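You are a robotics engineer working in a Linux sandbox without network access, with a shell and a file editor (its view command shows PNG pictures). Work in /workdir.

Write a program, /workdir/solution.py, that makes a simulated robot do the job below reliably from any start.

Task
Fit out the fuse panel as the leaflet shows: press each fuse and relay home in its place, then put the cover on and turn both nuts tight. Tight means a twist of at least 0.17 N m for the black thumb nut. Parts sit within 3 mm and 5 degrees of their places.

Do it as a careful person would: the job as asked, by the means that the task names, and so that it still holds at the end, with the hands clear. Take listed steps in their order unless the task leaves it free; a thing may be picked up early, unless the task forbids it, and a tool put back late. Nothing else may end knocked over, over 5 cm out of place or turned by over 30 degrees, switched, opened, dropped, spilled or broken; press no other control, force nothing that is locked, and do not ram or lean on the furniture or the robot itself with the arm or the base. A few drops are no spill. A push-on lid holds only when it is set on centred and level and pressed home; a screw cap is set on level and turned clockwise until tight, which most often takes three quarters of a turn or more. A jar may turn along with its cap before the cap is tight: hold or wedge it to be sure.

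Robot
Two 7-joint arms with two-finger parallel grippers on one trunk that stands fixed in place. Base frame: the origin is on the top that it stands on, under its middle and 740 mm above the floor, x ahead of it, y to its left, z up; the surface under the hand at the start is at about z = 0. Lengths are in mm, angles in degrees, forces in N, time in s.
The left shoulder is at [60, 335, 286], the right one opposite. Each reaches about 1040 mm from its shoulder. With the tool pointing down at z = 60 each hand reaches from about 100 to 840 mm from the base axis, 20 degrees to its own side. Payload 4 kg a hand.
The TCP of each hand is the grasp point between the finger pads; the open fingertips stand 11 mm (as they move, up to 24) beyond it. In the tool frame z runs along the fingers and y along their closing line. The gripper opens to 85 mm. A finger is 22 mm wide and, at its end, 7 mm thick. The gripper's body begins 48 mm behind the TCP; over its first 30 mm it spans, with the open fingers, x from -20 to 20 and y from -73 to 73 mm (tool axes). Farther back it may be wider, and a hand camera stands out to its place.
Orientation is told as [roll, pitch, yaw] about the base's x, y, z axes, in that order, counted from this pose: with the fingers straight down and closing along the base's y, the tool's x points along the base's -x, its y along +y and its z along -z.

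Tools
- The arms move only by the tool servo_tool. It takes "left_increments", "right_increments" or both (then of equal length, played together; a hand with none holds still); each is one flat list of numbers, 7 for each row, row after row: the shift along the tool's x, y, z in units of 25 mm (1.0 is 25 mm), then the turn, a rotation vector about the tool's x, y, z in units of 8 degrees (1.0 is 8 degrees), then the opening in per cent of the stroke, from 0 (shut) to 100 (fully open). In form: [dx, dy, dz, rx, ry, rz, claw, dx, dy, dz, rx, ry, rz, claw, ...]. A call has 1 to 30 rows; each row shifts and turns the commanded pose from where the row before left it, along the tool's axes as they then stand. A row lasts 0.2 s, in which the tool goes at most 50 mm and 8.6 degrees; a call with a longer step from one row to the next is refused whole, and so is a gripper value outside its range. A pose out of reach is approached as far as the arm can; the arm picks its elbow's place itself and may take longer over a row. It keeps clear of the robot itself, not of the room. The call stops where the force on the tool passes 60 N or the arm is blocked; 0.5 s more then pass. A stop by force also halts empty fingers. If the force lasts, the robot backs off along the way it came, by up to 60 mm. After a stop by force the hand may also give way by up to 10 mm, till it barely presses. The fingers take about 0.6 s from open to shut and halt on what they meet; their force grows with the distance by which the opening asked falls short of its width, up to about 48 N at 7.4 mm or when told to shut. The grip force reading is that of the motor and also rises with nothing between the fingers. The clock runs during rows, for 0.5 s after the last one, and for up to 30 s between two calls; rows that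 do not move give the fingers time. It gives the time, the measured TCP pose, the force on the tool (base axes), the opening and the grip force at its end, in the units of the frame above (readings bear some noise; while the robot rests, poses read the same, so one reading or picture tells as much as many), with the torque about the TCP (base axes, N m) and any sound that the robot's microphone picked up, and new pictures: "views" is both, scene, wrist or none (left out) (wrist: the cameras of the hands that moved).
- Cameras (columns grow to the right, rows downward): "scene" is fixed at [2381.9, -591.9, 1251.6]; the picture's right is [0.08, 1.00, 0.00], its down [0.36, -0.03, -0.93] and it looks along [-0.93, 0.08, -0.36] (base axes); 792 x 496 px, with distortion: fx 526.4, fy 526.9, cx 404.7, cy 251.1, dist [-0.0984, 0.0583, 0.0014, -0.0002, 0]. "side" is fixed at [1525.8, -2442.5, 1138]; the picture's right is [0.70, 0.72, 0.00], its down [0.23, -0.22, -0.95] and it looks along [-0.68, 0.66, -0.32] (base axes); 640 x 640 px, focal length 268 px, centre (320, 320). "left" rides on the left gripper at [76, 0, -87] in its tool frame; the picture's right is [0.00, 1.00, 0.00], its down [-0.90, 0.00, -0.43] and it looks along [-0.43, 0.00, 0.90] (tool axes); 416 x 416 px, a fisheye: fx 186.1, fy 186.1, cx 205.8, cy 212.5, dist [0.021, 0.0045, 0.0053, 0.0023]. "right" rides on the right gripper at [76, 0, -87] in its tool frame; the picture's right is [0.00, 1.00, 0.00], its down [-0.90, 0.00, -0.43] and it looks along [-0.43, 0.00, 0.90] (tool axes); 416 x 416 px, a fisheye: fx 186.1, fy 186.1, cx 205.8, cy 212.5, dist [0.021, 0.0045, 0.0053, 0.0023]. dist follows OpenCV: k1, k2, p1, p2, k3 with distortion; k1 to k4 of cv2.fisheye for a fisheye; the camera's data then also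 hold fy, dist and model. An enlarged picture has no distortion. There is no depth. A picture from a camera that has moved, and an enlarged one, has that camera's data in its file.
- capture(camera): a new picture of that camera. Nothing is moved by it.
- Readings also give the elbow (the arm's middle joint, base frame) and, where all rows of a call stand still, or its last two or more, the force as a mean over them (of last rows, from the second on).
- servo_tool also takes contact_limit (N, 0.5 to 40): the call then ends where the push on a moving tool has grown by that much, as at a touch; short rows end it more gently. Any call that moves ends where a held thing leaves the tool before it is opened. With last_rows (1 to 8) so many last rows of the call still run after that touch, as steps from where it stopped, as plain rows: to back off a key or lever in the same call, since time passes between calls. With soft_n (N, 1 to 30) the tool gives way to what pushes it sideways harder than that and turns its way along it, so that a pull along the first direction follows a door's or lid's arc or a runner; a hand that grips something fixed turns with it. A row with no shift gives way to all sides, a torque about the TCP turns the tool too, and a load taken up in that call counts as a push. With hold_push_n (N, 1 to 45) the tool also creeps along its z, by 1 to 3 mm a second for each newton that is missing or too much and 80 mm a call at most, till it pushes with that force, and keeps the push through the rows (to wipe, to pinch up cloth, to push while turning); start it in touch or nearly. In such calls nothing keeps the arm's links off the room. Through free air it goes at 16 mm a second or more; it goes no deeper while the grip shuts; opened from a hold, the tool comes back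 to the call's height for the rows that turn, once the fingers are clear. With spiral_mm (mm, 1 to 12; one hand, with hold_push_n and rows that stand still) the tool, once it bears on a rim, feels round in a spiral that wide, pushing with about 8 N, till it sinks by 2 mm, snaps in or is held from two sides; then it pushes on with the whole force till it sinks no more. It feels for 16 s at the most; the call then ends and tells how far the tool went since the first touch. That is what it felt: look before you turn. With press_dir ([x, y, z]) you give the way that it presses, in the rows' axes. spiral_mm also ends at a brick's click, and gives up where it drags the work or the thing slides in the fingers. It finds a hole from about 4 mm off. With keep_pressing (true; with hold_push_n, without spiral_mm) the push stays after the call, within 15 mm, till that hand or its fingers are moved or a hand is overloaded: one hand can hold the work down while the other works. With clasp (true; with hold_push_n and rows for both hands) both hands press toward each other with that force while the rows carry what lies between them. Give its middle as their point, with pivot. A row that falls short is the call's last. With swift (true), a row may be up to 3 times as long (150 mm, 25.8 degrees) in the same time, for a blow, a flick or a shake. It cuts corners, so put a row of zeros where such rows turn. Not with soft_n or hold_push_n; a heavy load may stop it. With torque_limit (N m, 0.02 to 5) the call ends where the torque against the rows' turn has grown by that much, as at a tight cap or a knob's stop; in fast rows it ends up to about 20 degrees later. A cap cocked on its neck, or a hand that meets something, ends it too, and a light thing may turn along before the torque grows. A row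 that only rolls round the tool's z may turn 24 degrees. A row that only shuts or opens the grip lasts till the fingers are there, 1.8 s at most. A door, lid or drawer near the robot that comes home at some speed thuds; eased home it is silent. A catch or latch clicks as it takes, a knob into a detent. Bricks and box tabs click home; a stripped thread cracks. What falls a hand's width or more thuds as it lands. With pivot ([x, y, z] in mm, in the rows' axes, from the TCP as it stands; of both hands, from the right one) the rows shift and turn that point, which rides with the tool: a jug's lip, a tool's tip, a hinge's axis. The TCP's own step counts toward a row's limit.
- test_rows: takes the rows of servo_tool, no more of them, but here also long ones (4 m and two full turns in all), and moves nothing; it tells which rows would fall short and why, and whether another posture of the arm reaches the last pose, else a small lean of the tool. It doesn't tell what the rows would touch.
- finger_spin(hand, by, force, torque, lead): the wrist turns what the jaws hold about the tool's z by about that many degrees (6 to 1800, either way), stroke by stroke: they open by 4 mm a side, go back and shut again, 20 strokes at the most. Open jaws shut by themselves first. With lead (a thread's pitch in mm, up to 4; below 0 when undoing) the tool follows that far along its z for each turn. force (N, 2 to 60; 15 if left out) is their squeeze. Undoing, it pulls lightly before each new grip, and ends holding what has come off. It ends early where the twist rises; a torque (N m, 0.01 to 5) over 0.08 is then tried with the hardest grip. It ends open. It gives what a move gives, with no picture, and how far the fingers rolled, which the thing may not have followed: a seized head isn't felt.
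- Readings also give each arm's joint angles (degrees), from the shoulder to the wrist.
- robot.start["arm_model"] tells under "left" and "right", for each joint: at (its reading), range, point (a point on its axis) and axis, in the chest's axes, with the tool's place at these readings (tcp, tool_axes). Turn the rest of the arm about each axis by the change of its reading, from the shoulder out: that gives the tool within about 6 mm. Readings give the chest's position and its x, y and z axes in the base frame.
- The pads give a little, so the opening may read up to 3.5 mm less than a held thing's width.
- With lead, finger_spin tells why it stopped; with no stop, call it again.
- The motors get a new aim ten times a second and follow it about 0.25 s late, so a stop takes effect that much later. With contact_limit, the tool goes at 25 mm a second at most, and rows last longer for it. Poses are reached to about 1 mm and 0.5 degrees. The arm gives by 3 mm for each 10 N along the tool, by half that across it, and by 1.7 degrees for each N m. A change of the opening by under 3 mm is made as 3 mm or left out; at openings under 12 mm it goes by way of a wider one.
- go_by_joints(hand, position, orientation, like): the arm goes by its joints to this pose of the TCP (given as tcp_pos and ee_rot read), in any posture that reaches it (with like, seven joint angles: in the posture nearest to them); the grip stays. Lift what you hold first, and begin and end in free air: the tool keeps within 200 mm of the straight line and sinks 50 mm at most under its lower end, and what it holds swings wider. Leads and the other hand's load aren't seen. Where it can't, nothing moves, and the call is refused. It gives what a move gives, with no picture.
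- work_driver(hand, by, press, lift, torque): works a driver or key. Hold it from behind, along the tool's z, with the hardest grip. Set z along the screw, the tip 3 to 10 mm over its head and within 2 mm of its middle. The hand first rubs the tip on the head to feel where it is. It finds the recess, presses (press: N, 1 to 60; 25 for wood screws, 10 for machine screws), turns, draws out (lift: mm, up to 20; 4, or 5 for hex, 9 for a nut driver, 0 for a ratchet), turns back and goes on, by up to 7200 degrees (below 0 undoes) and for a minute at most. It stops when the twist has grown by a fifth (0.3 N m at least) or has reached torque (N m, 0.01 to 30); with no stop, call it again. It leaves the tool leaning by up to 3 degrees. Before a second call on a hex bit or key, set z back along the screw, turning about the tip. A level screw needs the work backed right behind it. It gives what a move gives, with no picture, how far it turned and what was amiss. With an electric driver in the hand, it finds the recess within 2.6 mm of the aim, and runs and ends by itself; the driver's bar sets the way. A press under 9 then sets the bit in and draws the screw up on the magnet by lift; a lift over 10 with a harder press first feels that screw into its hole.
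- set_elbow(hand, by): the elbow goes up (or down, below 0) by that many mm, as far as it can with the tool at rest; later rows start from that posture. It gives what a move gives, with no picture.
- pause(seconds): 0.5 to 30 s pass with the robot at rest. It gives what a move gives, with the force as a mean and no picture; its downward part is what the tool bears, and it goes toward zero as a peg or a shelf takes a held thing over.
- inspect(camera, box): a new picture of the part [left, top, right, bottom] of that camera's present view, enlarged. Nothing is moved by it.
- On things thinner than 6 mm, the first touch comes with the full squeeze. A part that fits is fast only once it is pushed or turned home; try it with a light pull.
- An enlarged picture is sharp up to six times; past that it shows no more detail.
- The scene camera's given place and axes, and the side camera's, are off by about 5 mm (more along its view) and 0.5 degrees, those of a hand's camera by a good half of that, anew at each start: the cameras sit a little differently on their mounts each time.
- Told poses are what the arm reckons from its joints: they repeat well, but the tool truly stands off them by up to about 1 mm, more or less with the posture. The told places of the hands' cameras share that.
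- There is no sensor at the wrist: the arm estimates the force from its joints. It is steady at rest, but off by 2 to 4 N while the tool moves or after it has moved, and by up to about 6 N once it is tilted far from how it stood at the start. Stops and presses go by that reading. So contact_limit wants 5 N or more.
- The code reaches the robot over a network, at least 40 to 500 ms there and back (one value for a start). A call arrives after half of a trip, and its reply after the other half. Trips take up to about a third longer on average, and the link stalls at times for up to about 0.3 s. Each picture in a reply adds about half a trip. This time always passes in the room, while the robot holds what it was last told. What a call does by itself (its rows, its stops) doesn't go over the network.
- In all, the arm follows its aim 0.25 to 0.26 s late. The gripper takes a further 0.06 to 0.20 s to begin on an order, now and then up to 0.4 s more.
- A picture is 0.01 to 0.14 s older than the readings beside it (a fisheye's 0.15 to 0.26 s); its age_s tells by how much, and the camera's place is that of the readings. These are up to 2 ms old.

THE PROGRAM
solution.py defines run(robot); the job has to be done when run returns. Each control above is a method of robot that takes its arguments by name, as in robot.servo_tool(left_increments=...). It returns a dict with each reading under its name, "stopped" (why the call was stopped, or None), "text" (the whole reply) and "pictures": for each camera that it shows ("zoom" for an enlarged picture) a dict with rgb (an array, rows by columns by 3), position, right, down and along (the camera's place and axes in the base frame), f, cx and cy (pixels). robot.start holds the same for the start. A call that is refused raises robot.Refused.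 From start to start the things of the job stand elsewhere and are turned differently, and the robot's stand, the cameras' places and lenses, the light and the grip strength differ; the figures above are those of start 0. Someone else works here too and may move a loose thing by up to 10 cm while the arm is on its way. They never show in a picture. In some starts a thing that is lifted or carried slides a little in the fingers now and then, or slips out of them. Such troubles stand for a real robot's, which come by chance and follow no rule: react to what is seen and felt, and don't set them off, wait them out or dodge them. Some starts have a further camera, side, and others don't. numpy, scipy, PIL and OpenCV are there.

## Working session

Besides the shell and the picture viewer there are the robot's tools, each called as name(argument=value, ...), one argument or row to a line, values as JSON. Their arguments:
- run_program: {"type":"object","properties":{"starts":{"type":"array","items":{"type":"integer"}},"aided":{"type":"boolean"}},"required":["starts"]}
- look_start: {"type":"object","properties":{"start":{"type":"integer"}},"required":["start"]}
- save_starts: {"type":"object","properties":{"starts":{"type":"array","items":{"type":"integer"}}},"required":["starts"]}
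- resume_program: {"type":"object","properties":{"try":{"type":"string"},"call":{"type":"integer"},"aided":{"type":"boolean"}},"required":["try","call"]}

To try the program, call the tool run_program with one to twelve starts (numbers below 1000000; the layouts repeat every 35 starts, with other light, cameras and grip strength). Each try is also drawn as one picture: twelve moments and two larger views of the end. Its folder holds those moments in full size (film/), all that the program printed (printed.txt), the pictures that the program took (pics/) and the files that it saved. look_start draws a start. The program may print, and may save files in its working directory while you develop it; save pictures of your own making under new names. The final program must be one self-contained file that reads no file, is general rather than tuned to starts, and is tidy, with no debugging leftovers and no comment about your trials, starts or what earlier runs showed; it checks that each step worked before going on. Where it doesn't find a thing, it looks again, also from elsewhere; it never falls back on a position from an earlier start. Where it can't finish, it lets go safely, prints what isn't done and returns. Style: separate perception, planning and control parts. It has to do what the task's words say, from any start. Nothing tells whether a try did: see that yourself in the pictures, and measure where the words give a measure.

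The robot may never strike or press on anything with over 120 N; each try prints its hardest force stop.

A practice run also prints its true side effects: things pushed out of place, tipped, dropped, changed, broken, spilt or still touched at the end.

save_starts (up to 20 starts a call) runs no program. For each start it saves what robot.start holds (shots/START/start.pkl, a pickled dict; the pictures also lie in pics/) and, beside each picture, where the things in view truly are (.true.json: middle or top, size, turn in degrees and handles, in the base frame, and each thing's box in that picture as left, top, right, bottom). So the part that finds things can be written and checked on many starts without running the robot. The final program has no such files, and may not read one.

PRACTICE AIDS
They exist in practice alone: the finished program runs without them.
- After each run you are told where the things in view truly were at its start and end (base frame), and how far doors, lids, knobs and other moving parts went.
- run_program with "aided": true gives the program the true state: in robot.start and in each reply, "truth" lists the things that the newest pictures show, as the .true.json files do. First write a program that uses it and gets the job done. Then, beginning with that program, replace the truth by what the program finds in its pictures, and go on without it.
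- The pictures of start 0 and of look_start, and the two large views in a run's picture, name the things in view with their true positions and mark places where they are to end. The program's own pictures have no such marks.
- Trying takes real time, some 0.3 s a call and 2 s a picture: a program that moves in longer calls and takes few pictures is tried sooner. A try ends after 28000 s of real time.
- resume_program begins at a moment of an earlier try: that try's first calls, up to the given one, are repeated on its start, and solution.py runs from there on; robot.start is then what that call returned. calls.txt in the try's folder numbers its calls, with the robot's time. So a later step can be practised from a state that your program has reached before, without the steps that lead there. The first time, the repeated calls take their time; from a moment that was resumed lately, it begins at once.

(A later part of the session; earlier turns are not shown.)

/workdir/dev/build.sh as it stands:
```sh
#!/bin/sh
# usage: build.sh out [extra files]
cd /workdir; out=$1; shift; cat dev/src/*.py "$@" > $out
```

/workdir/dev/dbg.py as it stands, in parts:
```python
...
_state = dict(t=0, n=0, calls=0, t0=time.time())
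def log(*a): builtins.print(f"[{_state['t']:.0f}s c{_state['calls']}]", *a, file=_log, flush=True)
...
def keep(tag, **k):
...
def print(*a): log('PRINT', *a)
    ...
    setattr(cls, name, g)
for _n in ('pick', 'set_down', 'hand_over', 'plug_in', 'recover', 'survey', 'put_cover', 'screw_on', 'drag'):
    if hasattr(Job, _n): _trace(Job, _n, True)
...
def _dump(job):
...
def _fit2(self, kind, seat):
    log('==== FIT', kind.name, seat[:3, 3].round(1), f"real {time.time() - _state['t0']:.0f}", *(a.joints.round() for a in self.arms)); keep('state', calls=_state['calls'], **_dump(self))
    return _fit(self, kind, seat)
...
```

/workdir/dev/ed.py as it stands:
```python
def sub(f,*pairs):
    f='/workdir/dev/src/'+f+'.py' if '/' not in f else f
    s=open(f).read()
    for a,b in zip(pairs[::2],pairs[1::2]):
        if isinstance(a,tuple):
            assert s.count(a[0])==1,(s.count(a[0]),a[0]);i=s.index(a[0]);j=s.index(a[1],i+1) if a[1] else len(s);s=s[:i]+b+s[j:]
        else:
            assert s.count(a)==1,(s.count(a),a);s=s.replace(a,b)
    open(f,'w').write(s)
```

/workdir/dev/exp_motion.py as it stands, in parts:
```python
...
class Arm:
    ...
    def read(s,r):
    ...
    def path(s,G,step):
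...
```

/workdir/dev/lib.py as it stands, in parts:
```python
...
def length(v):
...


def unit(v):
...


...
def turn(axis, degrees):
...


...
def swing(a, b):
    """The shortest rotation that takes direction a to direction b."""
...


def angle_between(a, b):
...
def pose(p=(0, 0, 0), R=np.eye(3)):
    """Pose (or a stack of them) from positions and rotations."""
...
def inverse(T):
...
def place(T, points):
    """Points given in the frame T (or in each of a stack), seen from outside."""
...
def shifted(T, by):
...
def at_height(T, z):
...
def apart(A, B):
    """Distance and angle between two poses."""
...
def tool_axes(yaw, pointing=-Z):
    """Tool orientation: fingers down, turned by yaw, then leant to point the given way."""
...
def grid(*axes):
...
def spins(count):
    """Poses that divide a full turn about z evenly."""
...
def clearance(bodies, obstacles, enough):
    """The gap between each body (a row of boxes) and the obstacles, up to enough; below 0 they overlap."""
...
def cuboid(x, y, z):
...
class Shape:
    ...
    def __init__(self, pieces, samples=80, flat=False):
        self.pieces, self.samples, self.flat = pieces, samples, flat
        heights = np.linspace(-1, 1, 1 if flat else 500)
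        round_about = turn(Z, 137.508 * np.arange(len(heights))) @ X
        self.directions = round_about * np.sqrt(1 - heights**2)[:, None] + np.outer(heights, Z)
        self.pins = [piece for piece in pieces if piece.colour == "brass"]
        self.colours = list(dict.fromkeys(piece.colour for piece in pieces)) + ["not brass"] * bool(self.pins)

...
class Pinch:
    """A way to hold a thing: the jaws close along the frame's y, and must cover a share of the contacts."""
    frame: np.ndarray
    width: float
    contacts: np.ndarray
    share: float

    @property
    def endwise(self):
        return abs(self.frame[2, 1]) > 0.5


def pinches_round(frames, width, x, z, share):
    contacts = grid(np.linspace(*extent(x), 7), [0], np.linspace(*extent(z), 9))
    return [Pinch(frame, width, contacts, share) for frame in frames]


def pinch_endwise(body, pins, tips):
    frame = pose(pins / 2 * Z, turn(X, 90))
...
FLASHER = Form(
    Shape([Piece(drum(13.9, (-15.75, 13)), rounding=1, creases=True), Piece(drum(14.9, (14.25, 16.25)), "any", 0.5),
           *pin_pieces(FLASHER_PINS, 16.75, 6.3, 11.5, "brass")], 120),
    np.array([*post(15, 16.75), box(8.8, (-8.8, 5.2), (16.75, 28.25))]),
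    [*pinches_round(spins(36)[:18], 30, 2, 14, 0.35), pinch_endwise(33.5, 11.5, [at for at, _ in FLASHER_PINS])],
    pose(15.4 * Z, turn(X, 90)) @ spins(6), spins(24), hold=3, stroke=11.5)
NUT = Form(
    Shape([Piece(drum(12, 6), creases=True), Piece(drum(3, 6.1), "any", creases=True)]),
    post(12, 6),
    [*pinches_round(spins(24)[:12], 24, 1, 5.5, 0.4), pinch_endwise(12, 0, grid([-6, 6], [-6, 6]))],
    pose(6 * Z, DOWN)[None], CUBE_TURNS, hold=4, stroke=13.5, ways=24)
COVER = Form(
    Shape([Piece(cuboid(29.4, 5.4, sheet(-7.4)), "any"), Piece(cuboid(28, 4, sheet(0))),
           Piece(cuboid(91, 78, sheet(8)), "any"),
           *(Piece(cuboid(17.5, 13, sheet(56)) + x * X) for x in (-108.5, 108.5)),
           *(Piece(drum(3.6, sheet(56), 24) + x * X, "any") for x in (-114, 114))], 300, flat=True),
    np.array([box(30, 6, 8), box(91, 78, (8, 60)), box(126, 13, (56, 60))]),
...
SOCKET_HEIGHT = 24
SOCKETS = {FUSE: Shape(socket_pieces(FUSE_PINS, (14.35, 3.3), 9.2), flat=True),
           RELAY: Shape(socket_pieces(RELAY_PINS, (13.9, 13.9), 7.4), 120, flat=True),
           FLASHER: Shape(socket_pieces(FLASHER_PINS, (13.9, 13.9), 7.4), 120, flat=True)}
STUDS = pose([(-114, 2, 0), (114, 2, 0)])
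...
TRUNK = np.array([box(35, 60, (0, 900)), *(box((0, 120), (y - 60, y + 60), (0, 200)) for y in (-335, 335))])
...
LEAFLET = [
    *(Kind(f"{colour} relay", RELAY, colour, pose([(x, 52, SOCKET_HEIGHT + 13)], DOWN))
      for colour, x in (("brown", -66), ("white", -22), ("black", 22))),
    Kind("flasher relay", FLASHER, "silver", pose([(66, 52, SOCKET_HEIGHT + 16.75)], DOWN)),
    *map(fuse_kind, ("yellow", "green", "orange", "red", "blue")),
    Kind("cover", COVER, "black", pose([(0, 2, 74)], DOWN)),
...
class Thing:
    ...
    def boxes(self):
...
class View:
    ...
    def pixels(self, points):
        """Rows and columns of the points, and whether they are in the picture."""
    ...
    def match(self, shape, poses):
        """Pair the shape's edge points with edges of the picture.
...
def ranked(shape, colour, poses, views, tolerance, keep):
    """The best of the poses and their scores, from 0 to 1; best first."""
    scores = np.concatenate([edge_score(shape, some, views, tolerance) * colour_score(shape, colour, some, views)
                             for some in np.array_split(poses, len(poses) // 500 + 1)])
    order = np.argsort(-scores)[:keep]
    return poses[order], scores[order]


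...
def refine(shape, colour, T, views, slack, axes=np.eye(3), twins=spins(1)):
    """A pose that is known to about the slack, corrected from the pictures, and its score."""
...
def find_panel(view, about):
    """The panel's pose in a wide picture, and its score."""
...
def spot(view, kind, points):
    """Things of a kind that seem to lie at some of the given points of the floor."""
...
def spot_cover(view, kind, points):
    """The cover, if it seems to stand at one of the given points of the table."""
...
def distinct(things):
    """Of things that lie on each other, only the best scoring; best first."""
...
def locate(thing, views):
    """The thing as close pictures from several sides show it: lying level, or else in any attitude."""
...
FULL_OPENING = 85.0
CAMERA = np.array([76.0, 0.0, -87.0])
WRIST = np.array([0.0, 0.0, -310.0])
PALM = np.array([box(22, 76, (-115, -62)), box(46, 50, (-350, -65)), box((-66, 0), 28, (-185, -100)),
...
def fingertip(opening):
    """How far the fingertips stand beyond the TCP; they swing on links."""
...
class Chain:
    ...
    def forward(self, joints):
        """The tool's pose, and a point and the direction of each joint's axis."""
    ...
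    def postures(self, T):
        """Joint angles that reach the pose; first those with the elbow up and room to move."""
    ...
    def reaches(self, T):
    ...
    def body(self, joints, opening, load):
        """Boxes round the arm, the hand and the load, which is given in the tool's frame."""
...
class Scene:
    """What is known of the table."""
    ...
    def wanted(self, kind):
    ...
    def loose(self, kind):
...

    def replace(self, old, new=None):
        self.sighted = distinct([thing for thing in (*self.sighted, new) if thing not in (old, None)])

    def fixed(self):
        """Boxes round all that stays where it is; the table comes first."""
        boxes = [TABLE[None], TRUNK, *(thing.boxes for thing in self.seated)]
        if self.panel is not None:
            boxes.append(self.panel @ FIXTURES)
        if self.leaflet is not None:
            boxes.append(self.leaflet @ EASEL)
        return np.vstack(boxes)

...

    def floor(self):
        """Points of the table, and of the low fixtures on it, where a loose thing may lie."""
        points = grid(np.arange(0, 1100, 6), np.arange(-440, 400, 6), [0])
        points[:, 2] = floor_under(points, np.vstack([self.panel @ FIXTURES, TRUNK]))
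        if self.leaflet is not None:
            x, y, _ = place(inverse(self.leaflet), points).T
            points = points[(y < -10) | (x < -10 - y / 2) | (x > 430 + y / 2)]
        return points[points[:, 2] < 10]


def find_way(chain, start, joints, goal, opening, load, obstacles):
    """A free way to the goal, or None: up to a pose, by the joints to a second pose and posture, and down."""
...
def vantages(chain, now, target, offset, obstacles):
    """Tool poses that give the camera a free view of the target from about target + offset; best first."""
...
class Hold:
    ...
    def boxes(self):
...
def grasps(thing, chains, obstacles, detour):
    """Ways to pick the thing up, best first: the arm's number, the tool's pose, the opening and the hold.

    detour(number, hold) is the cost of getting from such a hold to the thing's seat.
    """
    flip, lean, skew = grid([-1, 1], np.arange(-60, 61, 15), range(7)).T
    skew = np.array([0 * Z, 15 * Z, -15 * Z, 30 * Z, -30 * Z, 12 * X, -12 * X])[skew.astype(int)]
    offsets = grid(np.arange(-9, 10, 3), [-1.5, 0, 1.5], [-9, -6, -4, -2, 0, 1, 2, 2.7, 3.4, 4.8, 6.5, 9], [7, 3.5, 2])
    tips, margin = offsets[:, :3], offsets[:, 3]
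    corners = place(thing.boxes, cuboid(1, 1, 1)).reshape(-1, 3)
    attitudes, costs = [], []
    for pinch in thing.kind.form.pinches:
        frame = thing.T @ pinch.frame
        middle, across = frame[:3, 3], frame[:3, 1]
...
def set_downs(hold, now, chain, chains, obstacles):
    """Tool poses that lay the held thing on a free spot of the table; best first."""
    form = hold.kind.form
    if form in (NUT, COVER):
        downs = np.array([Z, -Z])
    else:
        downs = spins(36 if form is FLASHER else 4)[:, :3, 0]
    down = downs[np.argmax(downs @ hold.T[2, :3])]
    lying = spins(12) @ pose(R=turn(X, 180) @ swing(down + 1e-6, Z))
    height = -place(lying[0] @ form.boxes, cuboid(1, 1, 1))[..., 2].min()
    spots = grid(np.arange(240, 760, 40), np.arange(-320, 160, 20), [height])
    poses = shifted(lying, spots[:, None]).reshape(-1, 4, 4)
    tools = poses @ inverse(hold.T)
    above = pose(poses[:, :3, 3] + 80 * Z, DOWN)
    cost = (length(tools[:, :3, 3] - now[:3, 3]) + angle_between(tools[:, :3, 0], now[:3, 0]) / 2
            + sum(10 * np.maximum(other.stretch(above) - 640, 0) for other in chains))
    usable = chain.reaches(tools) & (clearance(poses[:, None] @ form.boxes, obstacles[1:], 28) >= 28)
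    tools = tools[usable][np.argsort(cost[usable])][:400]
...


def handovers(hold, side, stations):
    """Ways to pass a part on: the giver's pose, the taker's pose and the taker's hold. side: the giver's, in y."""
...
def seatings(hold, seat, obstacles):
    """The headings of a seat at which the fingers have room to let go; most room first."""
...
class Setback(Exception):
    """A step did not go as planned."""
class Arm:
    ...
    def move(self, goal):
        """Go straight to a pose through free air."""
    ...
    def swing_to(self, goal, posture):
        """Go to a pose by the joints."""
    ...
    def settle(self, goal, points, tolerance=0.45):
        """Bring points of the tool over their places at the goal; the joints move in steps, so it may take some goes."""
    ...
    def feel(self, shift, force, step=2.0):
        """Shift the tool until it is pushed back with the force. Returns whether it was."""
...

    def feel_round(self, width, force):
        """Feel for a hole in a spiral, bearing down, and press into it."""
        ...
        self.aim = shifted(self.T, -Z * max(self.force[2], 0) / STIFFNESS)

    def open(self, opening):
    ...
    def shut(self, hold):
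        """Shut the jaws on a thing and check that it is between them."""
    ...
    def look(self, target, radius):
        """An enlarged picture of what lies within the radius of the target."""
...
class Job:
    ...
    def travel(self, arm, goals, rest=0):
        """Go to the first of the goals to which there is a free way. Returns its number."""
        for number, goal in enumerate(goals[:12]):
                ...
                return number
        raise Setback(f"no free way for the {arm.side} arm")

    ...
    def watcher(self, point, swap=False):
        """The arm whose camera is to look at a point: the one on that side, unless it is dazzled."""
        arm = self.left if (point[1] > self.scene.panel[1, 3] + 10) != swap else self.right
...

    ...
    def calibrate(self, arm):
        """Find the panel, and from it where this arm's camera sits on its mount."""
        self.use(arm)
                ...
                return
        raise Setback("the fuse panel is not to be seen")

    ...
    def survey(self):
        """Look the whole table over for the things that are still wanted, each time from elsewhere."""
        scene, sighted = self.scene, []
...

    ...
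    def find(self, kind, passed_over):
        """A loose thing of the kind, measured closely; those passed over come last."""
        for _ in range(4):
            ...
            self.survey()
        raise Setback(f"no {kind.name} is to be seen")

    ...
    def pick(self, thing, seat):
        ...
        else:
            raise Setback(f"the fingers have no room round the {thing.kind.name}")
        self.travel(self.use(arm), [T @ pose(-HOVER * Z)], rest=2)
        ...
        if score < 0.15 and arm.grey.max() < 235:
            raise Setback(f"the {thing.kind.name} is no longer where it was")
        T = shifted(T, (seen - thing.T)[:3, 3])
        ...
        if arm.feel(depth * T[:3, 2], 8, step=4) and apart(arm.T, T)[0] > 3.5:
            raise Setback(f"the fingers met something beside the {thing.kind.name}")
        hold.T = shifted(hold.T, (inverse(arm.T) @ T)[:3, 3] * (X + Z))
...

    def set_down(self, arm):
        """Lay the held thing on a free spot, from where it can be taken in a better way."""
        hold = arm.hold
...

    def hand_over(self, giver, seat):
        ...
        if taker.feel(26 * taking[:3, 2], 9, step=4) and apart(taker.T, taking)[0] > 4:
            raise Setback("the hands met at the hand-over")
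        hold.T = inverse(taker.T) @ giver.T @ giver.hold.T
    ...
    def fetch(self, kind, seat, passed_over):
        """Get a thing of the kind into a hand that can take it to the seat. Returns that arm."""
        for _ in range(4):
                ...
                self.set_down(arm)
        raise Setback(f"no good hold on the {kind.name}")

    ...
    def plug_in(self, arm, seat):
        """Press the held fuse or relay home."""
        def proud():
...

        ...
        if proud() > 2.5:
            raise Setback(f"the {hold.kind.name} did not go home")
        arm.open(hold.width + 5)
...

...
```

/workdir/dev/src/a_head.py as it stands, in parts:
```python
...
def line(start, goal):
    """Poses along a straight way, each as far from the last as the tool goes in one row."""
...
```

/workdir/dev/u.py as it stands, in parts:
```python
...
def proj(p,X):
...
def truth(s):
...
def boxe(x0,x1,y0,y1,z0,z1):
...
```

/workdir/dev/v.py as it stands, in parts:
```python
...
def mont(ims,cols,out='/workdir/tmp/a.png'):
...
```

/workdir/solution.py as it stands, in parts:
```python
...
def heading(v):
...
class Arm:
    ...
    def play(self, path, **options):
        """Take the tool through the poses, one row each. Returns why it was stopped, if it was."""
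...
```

```bash
cd /workdir && cat > dev/src/f_job.py <<'EOF'
# ======================================================================================
# Control: the steps of the job
# ======================================================================================

SURE = 0.4  # the score from which a sighting is believed
HOVER = 60.0
PARKED = [-8, 14, 0, 86, 0, 80]
ATTEMPTS = 6


class Job:
    def __init__(self, robot):
        self.arms = self.right, self.left = Arm(robot, "right"), Arm(robot, "left")
        self.scene = Scene()
        self.surveys = 0

    def other(self, arm):
        return self.left if arm is self.right else self.right

    # ---- Getting about

    def can_stand(self, arm, T, opening):
        """Whether the arm has a posture for the pose in which it touches nothing."""
        bodies = [arm.chain.body(posture, opening, NOTHING) for posture in arm.chain.postures(T)]
        return bool(bodies) and clearance(np.array(bodies), self.scene.obstacles(), 10).max() >= 10

    def travel(self, arm, goals):
        """Go to the first of the goals to which there is a free way. Returns its number."""
        other = self.other(arm)
        obstacles = np.vstack([self.scene.obstacles(), other.chain.body(other.joints, other.width, other.load)])
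        for number, goal in enumerate(goals[:20]):
            way = find_way(arm.chain, arm.T, arm.joints, goal, max(arm.opening, arm.width), arm.load, obstacles)
            if way:
                leave, arrive, posture = way
                if apart(arm.T, leave)[0] > 1:
                    arm.move(leave)
                arm.swing_to(arrive, posture)
                if apart(arrive, goal)[0] > 1:
                    arm.move(goal)
                return number
        raise Setback(f"no free way for the {arm.side} arm")

    def park(self, arm):
        """Take the arm out of the other's way."""
        homes = [arm.chain.forward(np.r_[PARKED, roll])[0] for roll in (np.clip(arm.joints[6], -120, 120), 0, 90)]
        if apart(arm.T, homes[0])[0] > 20:
            self.travel(arm, homes)

    def use(self, arm):
        self.park(self.other(arm))
        return arm

    # ---- Looking

    def watcher(self, point, swap=False):
        """The arm whose camera is to look at a point: the one on that side, unless it is dazzled."""
        arm = self.left if (point[1] > self.scene.panel[1, 3] + 10) != swap else self.right
        return self.use(min(self.arms, key=lambda arm: arm.grey.max()) if arm.dazzled else arm)

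    def go_to_see(self, arm, target, offset):
        self.travel(arm, vantages(arm.chain, arm.T, target, np.array(offset), self.scene.obstacles()))
        if not arm.hold and arm.width < FULL_OPENING - 5:
            arm.open(FULL_OPENING)

    def calibrate(self, arm):
        """Find the panel, and from it where this arm's camera sits on its mount."""
        self.use(arm)
        for about in np.array([(530, -60, 0), (640, -60, 0), (420, -60, 0), (530, 50, 0), (530, -170, 0)], float):
            self.go_to_see(arm, about, (-50, 60 * arm.sign, 320))
            panel, score = find_panel(arm.look(about, 210), about)
            if score < 0.3:
                continue
            panel, views = at_height(panel, 0), []
            inward = unit((arm.chain.shoulder - panel[:3, 3]) * (X + Y))
            for yaw, height, back in ((0, 190, 20), (0, 100, 0), (90, 120, 60), (180, 110, 90), (270, 120, 60)):
                spots = panel[:3, 3] + height * Z + np.outer([back, back + 30], inward)
                self.travel(arm, pose(spots, tool_axes(yaw * arm.sign)))
                views.append(arm.look(panel[:3, 3] + SOCKET_HEIGHT * Z, 88))
            mount, panel, misfit = calibrate(views, panel)
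            if misfit < 0.6:
                if self.scene.panel is None:
                    self.scene.panel = panel
                arm.mount, arm.base = mount, self.scene.panel @ inverse(panel)
                arm.T, arm.aim = arm.base @ arm.T, arm.base @ arm.aim
                return
        raise Setback("the fuse panel is not to be seen")

    def find_leaflet(self):
        for swap in (False, True):
            middle = np.array([500, self.scene.panel[1, 3] + 230, 0])
            arm = self.watcher(middle, swap)
            self.go_to_see(arm, middle, (0, -190, 330))
            self.scene.leaflet = find_leaflet([arm.look(middle + x * X, 150) for x in (-220, 0, 200)], self.scene.panel)
            if self.scene.leaflet is not None:
                return

    def scan(self, arm, tiles):
        """Note the small things that lie round the given points, in place of what was thought to be there."""
        scene, sighted = self.scene, []
        floor = scene.floor(30 if self.surveys > 1 else 10)
        for tile in tiles:
            view = arm.look(tile, 100)
            points = floor[view.pixels(floor)[2]]
            sighted += [thing for kind in LEAFLET if scene.wanted(kind) and kind.form is not COVER
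                        for thing in spot(view, kind, points)]
        scene.renew(lambda thing: thing.kind.form is not COVER
                    and np.abs(tiles - thing.T[:3, 3])[:, :2].max(1).min() < 65, sighted)

    def look_round(self, point):
        """Search the surroundings of a point, where something may have moved or fallen."""
        point = np.clip(point, (190, -300, 0), (800, 100, 0))
        arm = self.watcher(point)
        self.go_to_see(arm, point, 300 * Z)
        self.scan(arm, point + grid([-70, 70], [-70, 70], [10]))

    def survey(self):
        """Look the whole table over for the things that are still wanted, each time from elsewhere."""
        scene, covers = self.scene, []
        aside = 70 * min(self.surveys, 1) * turn(Z, 135 * self.surveys) @ X
        self.surveys += 1
        for y, rows in ((70, (20, 160, 300)), (-190, (-110, -250, -380))):
            arm = self.watcher((0, y, 0))
            for x, columns in ((190, (90, 230)), (440, (370, 510)), (720, (650, 790, 930))):
                self.go_to_see(arm, np.array([x, y, 0]), aside + 300 * Z)
                self.scan(arm, grid(columns, rows, [10]))
            for kind in LEAFLET:
                if kind.form is COVER and scene.wanted(kind):
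                    covers += spot_cover(arm.look(np.array([860, y, 30]), 280), kind, scene.floor(1))
        scene.renew(lambda thing: thing.kind.form is COVER, covers)

    def examine(self, thing, swap):
        """Look at a sighted thing closely, from three sides. Returns it as it is, if it is there."""
        target, radius = thing.T[:3, 3], thing.kind.form.radius + 18
        arm, views = self.watcher(target, swap), []
        for side in spins(3)[:, :3, 0]:
            self.go_to_see(arm, target, (125 + 0.7 * radius) * (Z - 0.45 * side))
            views.append(arm.look(target, radius))
        seen = locate(thing, views)
        self.scene.renew(lambda old: old is thing, [seen] * int(seen.score > SURE))
        return seen if seen in self.scene.sighted else None

    def find(self, kind, passed_over):
        """A loose thing of the kind, measured closely; those passed over come last."""
        def tries(thing):
            return sum(length((thing.T - T)[:3, 3]) < 20 for T in passed_over)

        for _ in range(3):
            for _ in range(self.scene.wanted(kind) + 2):
                if not self.scene.loose(kind):
                    break
                thing = min(self.scene.loose(kind), key=lambda thing: tries(thing) + 9 * (thing.score < SURE))
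                if seen := self.examine(thing, swap=tries(thing) % 3 == 2):
                    return seen
                if thing.score > SURE:
                    self.look_round(thing.T[:3, 3])
            self.survey()
        raise Setback(f"no {kind.name} is to be seen")

    def check_hold(self, arm, slack):
        """Measure how the thing sits between the jaws; if it is not within the slack, it may have slid."""
        kind, T = arm.hold.kind, arm.T @ arm.hold.T
        view = arm.look(T[:3, 3], kind.form.radius + 6)
        near, far = (refine(kind.form.shape, kind.colour, T, [view], spread, arm.T[:3, :3])
                     for spread in (slack, np.maximum(slack, [5, 0, 5, 0, 12, 0])))
        seen, score = far if far[1] > near[1] + 0.1 else near
        if score > 0.2:
            arm.hold.T = inverse(arm.T) @ seen

    # ---- Getting hold of things

    def pick(self, thing, seat):
        def detour(number, hold):
            arm = self.arms[number]
            direct = hold.upright and arm.serves(seat) or hold.passable and self.other(arm).serves(seat)
            return 8 * (not direct) + np.clip(arm.sign * (self.scene.panel[1, 3] + 10 - thing.T[1, 3]) / 50, 0, 3)

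        form = thing.kind.form
        options = grasps(thing, [arm.chain for arm in self.arms], self.scene.obstacles(thing), detour)
        for number, T, opening, hold in itertools.islice(options, 60):
            arm = self.arms[number]
            if self.can_stand(arm, T @ pose(-HOVER * Z), opening):
                break
        else:
            raise Setback(f"the fingers have no room round the {thing.kind.name}")
        self.use(arm).open(max(opening, 40))
        self.travel(arm, [T @ pose(-HOVER * Z)])
        view = arm.look(thing.T[:3, 3], form.radius + 10)
        seen, score = refine(form.shape, thing.kind.colour, thing.T, [view], [1.5, 1.5, 0.1, 0.1, 0.1, 0.5])
        if score > 0.15:
            T = shifted(T, (seen - thing.T)[:3, 3])
        elif not arm.dazzled:
            raise Setback(f"the {thing.kind.name} is no longer where it was")
        depth = fingertip(opening) - place(hold.boxes[0], cuboid(1, 1, 1))[:, 2].min() + 4
        arm.opening = opening
        arm.settle(T @ pose(-depth * Z), fingertip(opening) * Z, tolerance=(opening - hold.width) / 10)
        if arm.feel(depth * T[:3, 2], 8, step=4) and apart(arm.T, T)[0] > 3.5:
            raise Setback(f"the fingers met something beside the {thing.kind.name}")
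        hold.T = shifted(hold.T, (inverse(arm.T) @ T)[:3, 3] * (X + Z))
        arm.shut(hold)
        self.scene.renew(lambda old: old is thing)
        arm.move(shifted(arm.aim, HOVER * Z))
        return arm

    def set_down(self, arm):
        """Lay the held thing on a free spot, from where it can be taken in a better way."""
        hold = arm.hold
        chains = [other.chain for other in self.arms] if hold.kind.form in SOCKETS else [self.right.chain]
        spots = set_downs(hold, arm.T, arm.chain, chains, self.scene.obstacles())
        T = spots[self.travel(self.use(arm), shifted(spots, HOVER * Z))]
        arm.feel(-(HOVER + 8) * Z, 6, step=4)
        self.scene.renew(lambda old: False, [Thing(hold.kind, arm.T @ hold.T)])
        arm.open(hold.width + 14)
        arm.move(arm.aim @ pose(-HOVER * Z))

    def hand_over(self, giver, seat):
        """Pass the held part to the other hand, which takes it by its head. Returns whether it could."""
        taker, form = self.other(giver), giver.hold.kind.form
        stations = grid([420, 490], [self.scene.panel[1, 3] - 130], [90, 140])
        for giving, taking, hold in handovers(giver.hold, giver.sign, stations):
            hovers = shifted(seatings(hold, seat, self.scene.fixed()), HOVER * Z) @ inverse(hold.T)
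            if (self.can_stand(giver, giving, giver.width) and self.can_stand(taker, taking, hold.width)
                    and any(self.can_stand(taker, T, hold.width) for T in hovers)):
                break
        else:
            return False
        self.travel(giver, [giving])
        before = giver.hold.T
        self.check_hold(giver, [2, 0.2, 1.5, 3 if form is FLASHER else 0.5, 4, 1])
        square = pose(giver.hold.T[:3, 3], swing(before[:3, 2], giver.hold.T[:3, 2]) @ before[:3, :3])
        taking = giver.T @ square @ inverse(hold.T)
        self.travel(taker, [taking @ pose(-150 * Z)])
        taker.opening = hold.width + 16
        taker.move(taking @ pose(-26 * Z))
        if taker.feel(26 * taking[:3, 2], 9, step=4) and apart(taker.T, taking)[0] > 4:
            raise Setback("the hands met at the hand-over")
        hold.T = inverse(taker.T) @ giver.T @ giver.hold.T
        hold.T[1, 3] = 0
        taker.shut(hold)
        giver.open(giver.hold.width + 12)
        giver.move(giver.aim @ pose(-45 * Z))
        T = taker.T @ hold.T
        seen, score = refine(form.shape, hold.kind.colour, T, [giver.look(T[:3, 3], 36)],
                             [1.5, 1.5, 1.5, 0.5, 2, 8 if form is FLASHER else 0.5], taker.T[:3, :3])
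        if score > SURE and form is FLASHER:
            hold.T[:3, :3] = (inverse(taker.T) @ seen)[:3, :3]
        giver.move(giver.aim @ pose(-90 * Z))
        self.park(giver)
        return True

    def fetch(self, kind, seat, passed_over):
        """Get a thing of the kind into a hand that can take it to the seat. Returns that arm."""
        for _ in range(3):
            thing = self.find(kind, passed_over)
            passed_over.append(thing.T)
            arm = self.pick(thing, seat)
            if arm.hold.upright and arm.serves(seat):
                return arm
            if arm.hold.passable and self.other(arm).serves(seat) and self.hand_over(arm, seat):
                return self.other(arm)
            self.set_down(arm)
        raise Setback(f"no good hold on the {kind.name}")

    # ---- Fitting

    def offer(self, arm, seat):
        """Hold the thing just over its seat, as this hand's camera sees both. Returns the seat as seen."""
        hold, form = arm.hold, arm.hold.kind.form
        seats = seatings(hold, seat, self.scene.fixed())
        seat = seats[self.travel(arm, shifted(seats, HOVER * Z) @ inverse(hold.T))]
        if form in SOCKETS:
            mouth = at_height(seat, SOCKET_HEIGHT)
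            seen, score = refine(SOCKETS[form], None, mouth, [arm.look(mouth[:3, 3], 30)], [1.5, 1.5, 0.05, 0.05, 0.05, 0.1])
            if score > SURE:
                seat = shifted(seat, (seen - mouth)[:3, 3])
        else:
            arm.look(seat[:3, 3], form.radius + 10)
        self.check_hold(arm, [1.5, 0.3, 1.5, 0.5, 2, 0.5])
        arm.settle(shifted(seat, (form.stroke + 3) * Z) @ inverse(hold.T), place(hold.boxes[-1], [X + Z, Z - X]))
        return seat

    def plug_in(self, arm, seat):
        """Press the held fuse or relay home."""
        def proud():
            return (arm.T @ hold.T - seat)[2, 3]

        hold, stroke = arm.hold, arm.hold.kind.form.stroke
        for _ in range(2):
            seat = self.offer(arm, seat)
            arm.feel(-(stroke + 10) * Z, 10)
            if proud() > stroke - 2.5:
                arm.feel_round(4, 12)
            for step in (2.5, 5):
                arm.feel(-45 * Z, 40, step)
                if proud() < (3 if "snap" in arm.text else 0.8):
                    arm.open(hold.width + 5)
                    arm.move(shifted(arm.T, HOVER * Z))
                    arm.look(seat[:3, 3], 36)
                    return
            arm.move(shifted(arm.T, HOVER * Z))
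        raise Setback(f"the {hold.kind.name} did not go home")

    def put_cover(self, arm, seat):
        """Lower the cover with its ears over the studs."""
        def proud():
            return (arm.T @ hold.T - seat)[2, 3]

        hold = arm.hold
        for _ in range(3):
            seat = self.offer(arm, seat)
            arm.feel(-(COVER.stroke + 12) * Z, 8)
            if proud() > 2.5:
                arm.feel_round(3, 12)
                arm.feel(-(COVER.stroke + 12) * Z, 12)
            if proud() < 2.5:
                arm.open(hold.width + 20)
                arm.move(shifted(arm.T, HOVER * Z))
                arm.look(seat[:3, 3], 150)
                return
            arm.move(shifted(arm.T, HOVER * Z))
        raise Setback("the cover did not go over the studs")

    def screw_on(self, arm, seat):
        pass

    def recover(self):
        """Get both hands free and clear after a setback, and see what has changed under them."""
        busy = sorted([arm for arm in self.arms if arm.hold or arm.T[2, 3] < 250], key=lambda arm: bool(arm.hold))
        trouble = [arm.T[:3, 3] for arm in busy]
        for arm in busy:
            arm.aim = arm.T
            if not arm.hold or self.other(arm).hold:
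                arm.open(arm.width + 6)
            arm.move(arm.T @ pose(-(HOVER if arm is busy[-1] else 150) * Z))
            if arm.hold:
                self.set_down(arm)
        if trouble:
            self.look_round(trouble[-1])

    def fit(self, kind, seat):
        """Put a thing of the kind in its seat. Returns whether that worked."""
        put = {COVER: self.put_cover, NUT: self.screw_on}.get(kind.form, self.plug_in)
        passed_over = []
        for attempt in range(ATTEMPTS):
            try:
                if attempt:
                    self.recover()
                put(self.fetch(kind, seat, passed_over), seat)
                self.scene.seated.append(Thing(kind, seat))
                return True
            except Setback as setback:
                print(f"Setback: {setback}.")
        return False

    def prepare(self):
        for arm in self.arms:
            arm.move(at_height(arm.T, 345))
        for arm in self.arms:
            self.calibrate(arm)
        self.find_leaflet()
        self.survey()

    def work(self):
        for kind in LEAFLET:
            for seat in (self.scene.panel @ kind.seats)[len(kind.seats) - self.scene.wanted(kind):]:
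                self.fit(kind, seat)


def run(robot):
    job = Job(robot)
    job.prepare()
    job.work()
EOF
python3 - <<'EOF'
import sys;sys.path.insert(0,'dev')
from ed import sub
sub('d_plan',('    def replace(self','    def fixed'),'''    def renew(self, outdated, sighted=()):
        """Forget the sightings that are outdated and add new ones, but none of what is in a seat."""
        taken = np.vstack([self.panel @ STUDS @ pose(18 * Z), *(thing.T[None] for thing in self.seated)])[:, :3, 3]
        self.sighted = distinct([*itertools.filterfalse(outdated, self.sighted),
                                 *(thing for thing in sighted if length(taken - thing.T[:3, 3]).min() > 13)])

''',
'''    def floor(self):
        """Points of the table, and of the low fixtures on it, where a loose thing may lie."""''','''    def floor(self, height):
        """Points of the table, and of the fixtures on it below a height, where a loose thing may lie."""''',
'points[:, 2] < 10]','points[:, 2] < height]',
'WRIST = np','NOTHING = np.zeros((0, 4, 4))\nWRIST = np',
'np.arange(-60, 61, 15)','[0, -15, 15, -30, 30, -45, 45, -58, 58, -70, 70]',
('    if form in (NUT, COVER):\n        downs','    height = -place'),'''    downs = hold.T[:3, :3] @ (spins(2)[:, :3, :3] @ Z * [[1], [-1]] if form in (NUT, COVER) else
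                              spins(36 if form is FLASHER else 4)[:, :3, 0]).T
    down = downs[:, np.argmax(downs[2])]
    if down[2] < 0.3:
        down = turn(Y, -55) @ Z  # too steep for the hand, so the thing is left to tip over the rest of the way
    lying = spins(12) @ pose(R=turn(X, 180) @ swing(down, Z) @ hold.T[:3, :3])
''')
sub('d_plan',('    downs = hold.T[:3, :3] @ (spins','    if down[2] < 0.3'),'''    faces = [Z, -Z] if form in (NUT, COVER) else spins(36 if form is FLASHER else 4)[:, :3, 0]
    down = max(faces @ hold.T[:3, :3].T, key=lambda face: face[2])
''')
sub('b_models','''        self.pins = [piece''','''        self.corners = np.vstack([piece.corners for piece in pieces])
        self.pins = [piece''')
sub('c_see','''    order = np.argsort(-scores)[:keep]''','''    sunk = -(poses[:, 2, :3] @ shape.corners.T + poses[:, 2, 3:]).min(1)
    scores *= np.clip(1.3 - sunk / (3 + 5 * tolerance), 0, 1)
    order = np.argsort(-scores)[:keep]''')
sub('e_arm','''    @property
    def load(self):
        return self.hold.boxes if self.hold else np.zeros((0, 4, 4))
''','''    @property
    def load(self):
        return self.hold.boxes if self.hold else NOTHING

    @property
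    def dazzled(self):
        return self.grey.max() > 235

    def serves(self, seat):
        return self.chain.reaches(shifted(seat, (HOVER + 20) * Z))
''')
sub('/workdir/dev/dbg.py',"'recover', 'survey',","'recover', 'survey', 'look_round',")
EOF
cat >> dev/dbg.py <<'EOF'
_travel = Job.travel
def _travel2(self, arm, goals):
    try: return _travel(self, arm, goals)
    except Setback as e:
        keep('travel', msg=str(e), side=arm.side, goals=goals, now=[(a.T, a.joints, a.width, a.hold and (LEAFLET.index(a.hold.kind), a.hold.T, a.hold.width)) for a in self.arms], **_dump(self)); raise
Job.travel = _travel2
EOF
cat > dev/s.py <<'EOF'
"""summary of runs: s.py 017 [start]"""
import sys,glob,re
for d in sorted(glob.glob(f'/workdir/runs/{sys.argv[1]}_start{sys.argv[2] if len(sys.argv)>2 else "*"}'),key=lambda d:int(re.findall(r'start(\d+)',d)[0])):
    L=open(d+'/log.txt').read().split('\n');o=[];cur='prep'
    for l in L:
        t=l[1:l.find(']')]
        if '==== FIT' in l: cur=l.split('FIT ')[1].split(' [')[0];o.append('.')
        elif 'PRINT' in l: o.append(f"\n   [{t}|{cur}] {l.split('PRINT ')[1].replace('Setback: ','')[:110]}")
        elif 'SET_DOWN' in l: o.append('d')
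        elif 'SURVEY' in l: o.append('S')
        elif 'LOOK_ROUND' in l: o.append('l')
        elif 'feel_round' in l: o.append('@')
        elif ' DRAG' in l: o.append('g')
        elif 'heard' in l and not re.search(r"heard: snap'",l): o.append('<'+t+' '+re.search(r"heard: ([^']*)",l)[1]+'>')
        elif re.match(r'\S*(Error|Setback)',l): o.append('\n   !!'+l[:150])
    print(d.split('/')[-1],[l for l in L if l.startswith('[')][-1].split(']')[0]+']',''.join(o)[:900])
EOF
dev/build.sh dev/lib.py; cat > tmp/t7.py <<'EOF'
import sys,pickle,time;sys.path.insert(0,'/workdir/dev')
from lib import *
import u,multiprocessing as mp
F=pickle.load(open('tmp/found.pkl','rb'));PL=pickle.load(open('tmp/panels.pkl','rb'))
class Rb: start=pickle.load(open('/workdir/shots/0/start.pkl','rb'))
def one(s):
    job=Job(Rb);o=[]
    c=[t for t in u.truth(s) if 'cover' in t['name']][0]
    job.scene=sc=Scene(*PL[s],[Thing(LEAFLET[-2],pose((*c['centre'][:2],60),tool_axes(c['turn_deg'] if 'turn_deg' in c else c['turn'])),1)]+[Thing(LEAFLET[k],T,v) for k,T,v in F[s]])
    for k in LEAFLET:
        for th,seat in zip(sc.loose(k),sc.panel@k.seats):
            t=time.time();g=None
            def detour(n,h):
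                a=job.arms[n];return 8*(not(h.upright and a.serves(seat) or h.passable and job.other(a).serves(seat)))
            for i,(n,T,op,h) in enumerate(itertools.islice(grasps(th,[a.chain for a in job.arms],sc.obstacles(th),detour),60)):
                if job.can_stand(job.arms[n],T@pose(-60*Z),op): g=1;break
            q=place(inverse(sc.panel),th.T[:3,3]).round().astype(int)
            if g is None: o.append(f'NONE {k.name}{q}')
            elif k.form is COVER: o.append(f'cov {n} w{h.width} {angle_between(T[:3,2],-Z):.0f}')
            elif detour(n,h): o.append(f'det {k.colour} w{h.width:.0f}')
            if time.time()-t>5: o.append(f'{time.time()-t:.0f}s')
            sc.sighted.remove(th);sc.seated.append(Thing(k,seat))
    return f'{s}: '+'; '.join(o)
if __name__=='__main__':
    with mp.Pool(2) as p: print('\n'.join(p.map(one,range(35))))
EOF
python3 -c "
import sys;sys.path.insert(0,'dev');import u;print([t for t in u.truth(0) if 'cover' in t['name']][0])"
```

```text
{'name': 'panel cover', 'centre': [872.0, -7.0, 34.0], 'size': [252.0, 156.0, 68.0], 'yaw': -2.0, 'tilt': 0, 'foot_top_z': [0.0, 68.0], 'box': [128, 265, 177, 318]}
```

```bash
cd /workdir && sed -i "s/c\['turn_deg'\] if 'turn_deg' in c else c\['turn'\]/c['yaw']/" tmp/t7.py && time OMP_NUM_THREADS=1 python3 tmp/t7.py 2>&1 | tail -40
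```

```text
0: cov 1 w12 45; det black w24
1: det green w34; det orange w34; NONE blue fuse[-431   54    4]; NONE cover[414  46  60]
2: det green w34; cov 0 w12 30
3: NONE orange fuse[-143  -79    4]; det orange w34; NONE blue fuse[112 -21   9]; 6s; cov 0 w60 45
4: NONE yellow fuse[-384 -191    4]; NONE yellow fuse[-263   35    4]; NONE green fuse[-104   36    8]; cov 0 w12 45
5: det orange w34; cov 0 w60 45
6: cov 1 w60 30
7: NONE yellow fuse[-199  111    4]; det green w34; det orange w34; det blue w34; cov 0 w12 15
8: det white w38; det orange w34; NONE red fuse[164  27   4]; cov 0 w12 45
9: NONE yellow fuse[-354 -209    4]; det green w34; cov 1 w12 30
10: NONE yellow fuse[-28  91   5]; det red w34; NONE blue fuse[-147   79    4]; cov 0 w60 30
11: det green w34; cov 0 w60 45; NONE thumb nut[-119   -2   20]
12: det yellow w29; NONE blue fuse[167  96   4]; cov 0 w60 45
13: det orange w29; cov 0 w12 45; det black w24
14: det brown w38; cov 1 w12 15
15: NONE green fuse[ 4 98  4]; NONE green fuse[ -7 -93   4]; det red w34; cov 1 w12 45
16: det blue w34; cov 0 w60 58
17: NONE yellow fuse[-425  -13    4]; NONE green fuse[-449  -84    4]; det green w34; cov 0 w12 45
18: det black w38; NONE flasher relay[-276   32   15]; det yellow w34; NONE green fuse[-203   33    4]; NONE orange fuse[-45 -87   4]; NONE orange fuse[-4 91  4]; cov 1 w12 45; det black w24
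19: det green w34; cov 1 w60 30
20: det green w34; NONE green fuse[-342   27    4]; cov 1 w60 58
21: NONE green fuse[ 207 -101    4]; NONE orange fuse[43 94  5]; NONE blue fuse[140  58   4]; cov 1 w60 45; det black w24
22: det green w34; cov 0 w60 45
23: NONE yellow fuse[-223   36    4]; NONE yellow fuse[-97 -12   8]; cov 1 w60 30; det black w24
24: det brown w38; NONE yellow fuse[-107   94    5]; det yellow w34; det yellow w34; det blue w29; cov 0 w12 45; det black w24
25: NONE yellow fuse[-435    6    4]; cov 0 w60 30
26: det orange w34; cov 1 w60 45; det black w24
27: det silver w45; det green w34; det orange w34; cov 1 w60 45; det black w24
28: det blue w34; NONE blue fuse[131 -41   4]; cov 0 w12 45
29: det green w34; cov 1 w60 45
30: cov 1 w60 30
31: NONE yellow fuse[-102  -29    9]; NONE yellow fuse[-117   55    8]; det green w34; cov 1 w12 45; det black w24
32: NONE red fuse[-143   -7    5]; cov 1 w12 45
33: cov 0 w60 58; NONE thumb nut[-119   -6   20]
34: NONE blue fuse[-109  -19    8]; cov 1 w12 58; det black w24
real	3m14.091s
user	5m37.011s
sys	0m10.820s
```

```bash
cd /workdir && cat > tmp/t8.py <<'EOF'
import sys;sys.path.insert(0,'/workdir/dev')
from v import *
import u,json
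ims=[]
for f in ['runs/016_start0/pics/022_scene.png','runs/016_start0/pics/000_side.png']:
    p=u.load(f);s=3 if 'scene' in f else 6
    im=cv2.resize(p['rgb'][:,:,::-1],None,fx=s,fy=s,interpolation=cv2.INTER_CUBIC)
    for B in TRUNK:
        for a,b in u.boxe(-1,1,-1,1,-1,1):
            uv=(u.proj(p,place(B,[a,b]))+.5)*s;cv2.line(im,tuple(uv[0].astype(int)),tuple(uv[1].astype(int)),(255,0,255),1)
    c=(u.proj(p,[60,0,330])*s).astype(int);ims.append(im[max(0,c[1]-300):c[1]+300,c[0]-330:c[0]+330])
mont(ims,2)
EOF
python3 tmp/t8.py
```

```text
(no output)
```

View /workdir/tmp/a.png

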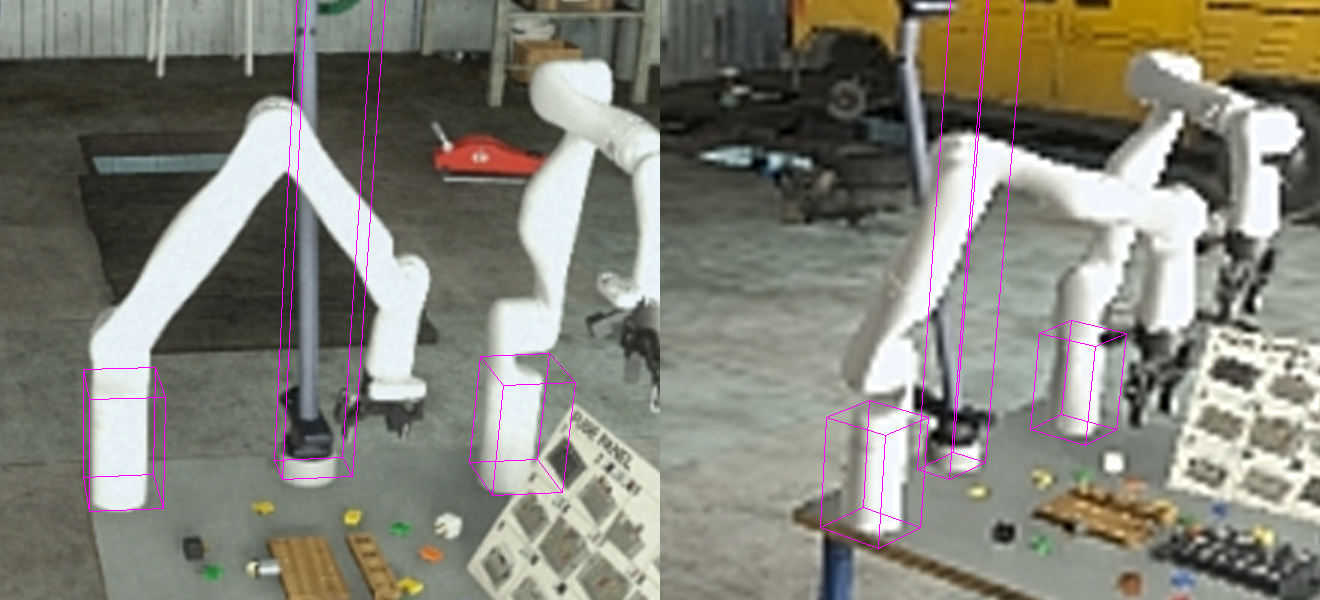

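```bash
cd /workdir && cat > tmp/exp.py <<'EOF'
def screw_on(self, arm, seat):
    seat = self.offer(arm, seat); robot = arm.robot
    keep('state', calls=_state['calls'], **_dump(self))
    arm.feel(-15 * Z, 6)
    def st(tag): log(tag, f'z {(arm.T @ h.T - seat)[2, 3]:.1f} yaw {heading(arm.T[:3, 0]):.0f}', arm.T[:2, 3], 'F', arm.force, 'M', arm.torque, 'w', arm.width)
    h = arm.hold; st('touch'); base = arm.aim
    arm.play([arm.aim @ pose(R=turn(Z, a)) for a in (7, 14, 21, 28)], hold_push_n=6); st('turn')
    for i in range(16):
        arm.open(30); arm.play([arm.aim @ pose(R=turn(Z, -a)) for a in (19, 38, 56)]); st('back')
        arm.shut(h)
        s = arm.play([arm.aim @ pose(R=turn(Z, a)) for a in range(8, 57, 8)], hold_push_n=5, torque_limit=0.15); st('turn')
        if i % 4 == 0: arm.look(seat[:3, 3], 36)
        if s: break
    arm.open(30); arm.move(shifted(arm.T, 60 * Z)); arm.look(seat[:3, 3], 36)
    raise SystemExit
Job.screw_on = screw_on
def run2(robot):
    job = Job(robot); job.prepare()
    if robot.start['left_tcp_pos'][0] == 423.4:
        for arm in job.arms:
            job.use(arm)
            for p in ((330, 60 * arm.sign, 260), (200, 150 * arm.sign, 330)):
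                job.travel(arm, [pose(p, tool_axes(y, unit(np.array([0, 0, -150]) - p))) for y in (0, 90 * arm.sign, 180)]); arm.look(np.array([0, 0, 100.]), 160); log('mast', _state['n'] - 1)
    for kind in LEAFLET[-2:]:
        job.fit(kind, (job.scene.panel @ kind.seats)[0])
_run = run2
EOF
dev/build.sh solution.py dev/dbg.py tmp/exp.py
```

```text
(no output)
```

run_program(
  starts=[0,6],
  aided=true,
)

```text
start 0: the program ran to its end; ended at 159 s after 97 calls; force stops 0; side effects: none; picture: runs/017_start0/film.png
truly, at the start (base frame, mm): panel cover middle [872.0, -7.0, 34.0], turned -2.0 degrees; yellow blade fuse middle [171.0, 46.0, 4.0], turned 63.0 degrees; yellow blade fuse middle [131.0, -98.0, 4.0], turned 5.0 degrees; yellow blade fuse middle [379.0, 81.0, 4.0], turned -53.0 degrees; yellow blade fuse middle [552.0, 90.0, 4.0], turned -111.0 degrees; green blade fuse middle [313.0, -218.0, 4.0], turned -127.0 degrees; green blade fuse middle [435.0, 51.0, 4.0], turned -5.0 degrees; green blade fuse middle [218.0, 105.0, 4.0], turned -25.0 degrees; orange blade fuse middle [470.0, 12.0, 8.0], turned -180.0 degrees; orange blade fuse middle [300.0, 128.0, 4.0], turned -53.0 degrees; red blade fuse middle [580.0, -250.0, 4.0], turned 2.0 degrees; blue blade fuse middle [545.0, -171.0, 4.0], turned -37.0 degrees; blue blade fuse middle [463.0, 134.0, 4.0], turned 12.0 degrees; brown relay middle [495.0, -261.0, 14.0], turned -140.0 degrees; white relay middle [231.0, 177.0, 14.0], turned -53.0 degrees; black relay middle [258.0, -229.0, 14.0], turned 95.0 degrees
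truly, at the end (base frame, mm): panel cover middle [872.0, -7.0, 34.0], turned -2.0 degrees; yellow blade fuse middle [171.0, 46.0, 4.0], turned 63.0 degrees; yellow blade fuse middle [131.0, -98.0, 4.0], turned 5.0 degrees; yellow blade fuse middle [379.0, 81.0, 4.0], turned -53.0 degrees; yellow blade fuse middle [552.0, 90.0, 4.0], turned -111.0 degrees; green blade fuse middle [313.0, -218.0, 4.0], turned -127.0 degrees; green blade fuse middle [435.0, 51.0, 4.0], turned -5.0 degrees; green blade fuse middle [218.0, 105.0, 4.0], turned -25.0 degrees; orange blade fuse middle [470.0, 12.0, 8.0], turned -180.0 degrees; orange blade fuse middle [300.0, 128.0, 4.0], turned -53.0 degrees; red blade fuse middle [580.0, -250.0, 4.0], turned 2.0 degrees; blue blade fuse middle [545.0, -171.0, 4.0], turned -37.0 degrees; blue blade fuse middle [463.0, 134.0, 4.0], turned 12.0 degrees; brown relay middle [495.0, -261.0, 14.0], turned -140.0 degrees; white relay middle [231.0, 177.0, 14.0], turned -53.0 degrees; black relay middle [258.0, -229.0, 14.0], turned 95.0 degrees
=[round(v) for v in (*pixels.min(0), *pixels.max(0))])
           ~~~~~~~~~~~~^^
Refused: the box must be [left, top, right, bottom]

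start 6: the program ran to its end; ended at 123 s after 66 calls; force stops 0; side effects: none; picture: runs/017_start6/film.png
truly, at the start (base frame, mm): panel cover middle [916.0, 174.0, 34.0], turned 76.0 degrees; yellow blade fuse middle [402.0, -276.0, 4.0], turned -107.0 degrees; yellow blade fuse middle [539.0, -260.0, 4.0], turned -163.0 degrees; yellow blade fuse middle [453.0, 13.0, 8.0], turned 174.0 degrees; yellow blade fuse middle [544.0, -182.0, 4.0], turned -163.0 degrees; green blade fuse middle [177.0, 22.0, 4.0], turned 3.0 degrees; green blade fuse middle [222.0, -45.0, 5.0], turned -180.0 degrees; green blade fuse middle [272.0, 99.0, 4.0], turned -18.0 degrees; orange blade fuse middle [569.0, 101.0, 4.0], turned -34.0 degrees; orange blade fuse middle [458.0, 91.0, 4.0], turned -115.0 degrees; red blade fuse middle [370.0, 94.0, 4.0], turned -159.0 degrees; blue blade fuse middle [220.0, -199.0, 4.0], turned 41.0 degrees; blue blade fuse middle [341.0, -213.0, 4.0], turned 123.0 degrees; brown relay middle [312.0, -308.0, 14.0], turned -106.0 degrees; white relay middle [411.0, -150.0, 14.0], turned 99.0 degrees; black relay middle [495.0, -157.0, 14.0], turned -78.0 degrees
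truly, at the end (base frame, mm): panel cover middle [916.0, 174.0, 34.0], turned 76.0 degrees; yellow blade fuse middle [402.0, -276.0, 4.0], turned -107.0 degrees; yellow blade fuse middle [539.0, -260.0, 4.0], turned -163.0 degrees; yellow blade fuse middle [453.0, 13.0, 8.0], turned 174.0 degrees; yellow blade fuse middle [544.0, -182.0, 4.0], turned -163.0 degrees; green blade fuse middle [177.0, 22.0, 4.0], turned 3.0 degrees; green blade fuse middle [222.0, -45.0, 5.0], turned -180.0 degrees; green blade fuse middle [272.0, 99.0, 4.0], turned -18.0 degrees; orange blade fuse middle [569.0, 101.0, 4.0], turned -34.0 degrees; orange blade fuse middle [458.0, 91.0, 4.0], turned -115.0 degrees; red blade fuse middle [370.0, 94.0, 4.0], turned -159.0 degrees; blue blade fuse middle [220.0, -199.0, 4.0], turned 41.0 degrees; blue blade fuse middle [341.0, -213.0, 4.0], turned 123.0 degrees; brown relay middle [312.0, -308.0, 14.0], turned -106.0 degrees; white relay middle [411.0, -150.0, 14.0], turned 99.0 degrees; black relay middle [495.0, -157.0, 14.0], turned -78.0 degrees
=[round(v) for v in (*pixels.min(0), *pixels.max(0))])
           ~~~~~~~~~~~~^^
Refused: the box must be [left, top, right, bottom]
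```

```bash
cd /workdir && python3 dev/s.py 017; sed -n '/mast/,$p' runs/017_start0/log.txt | sed 's/the force on the tool changed.*//' | cut -c1-190 | head -90
```

```text
017_start0 [158s c96] S
017_start6 [121s c65] S
```

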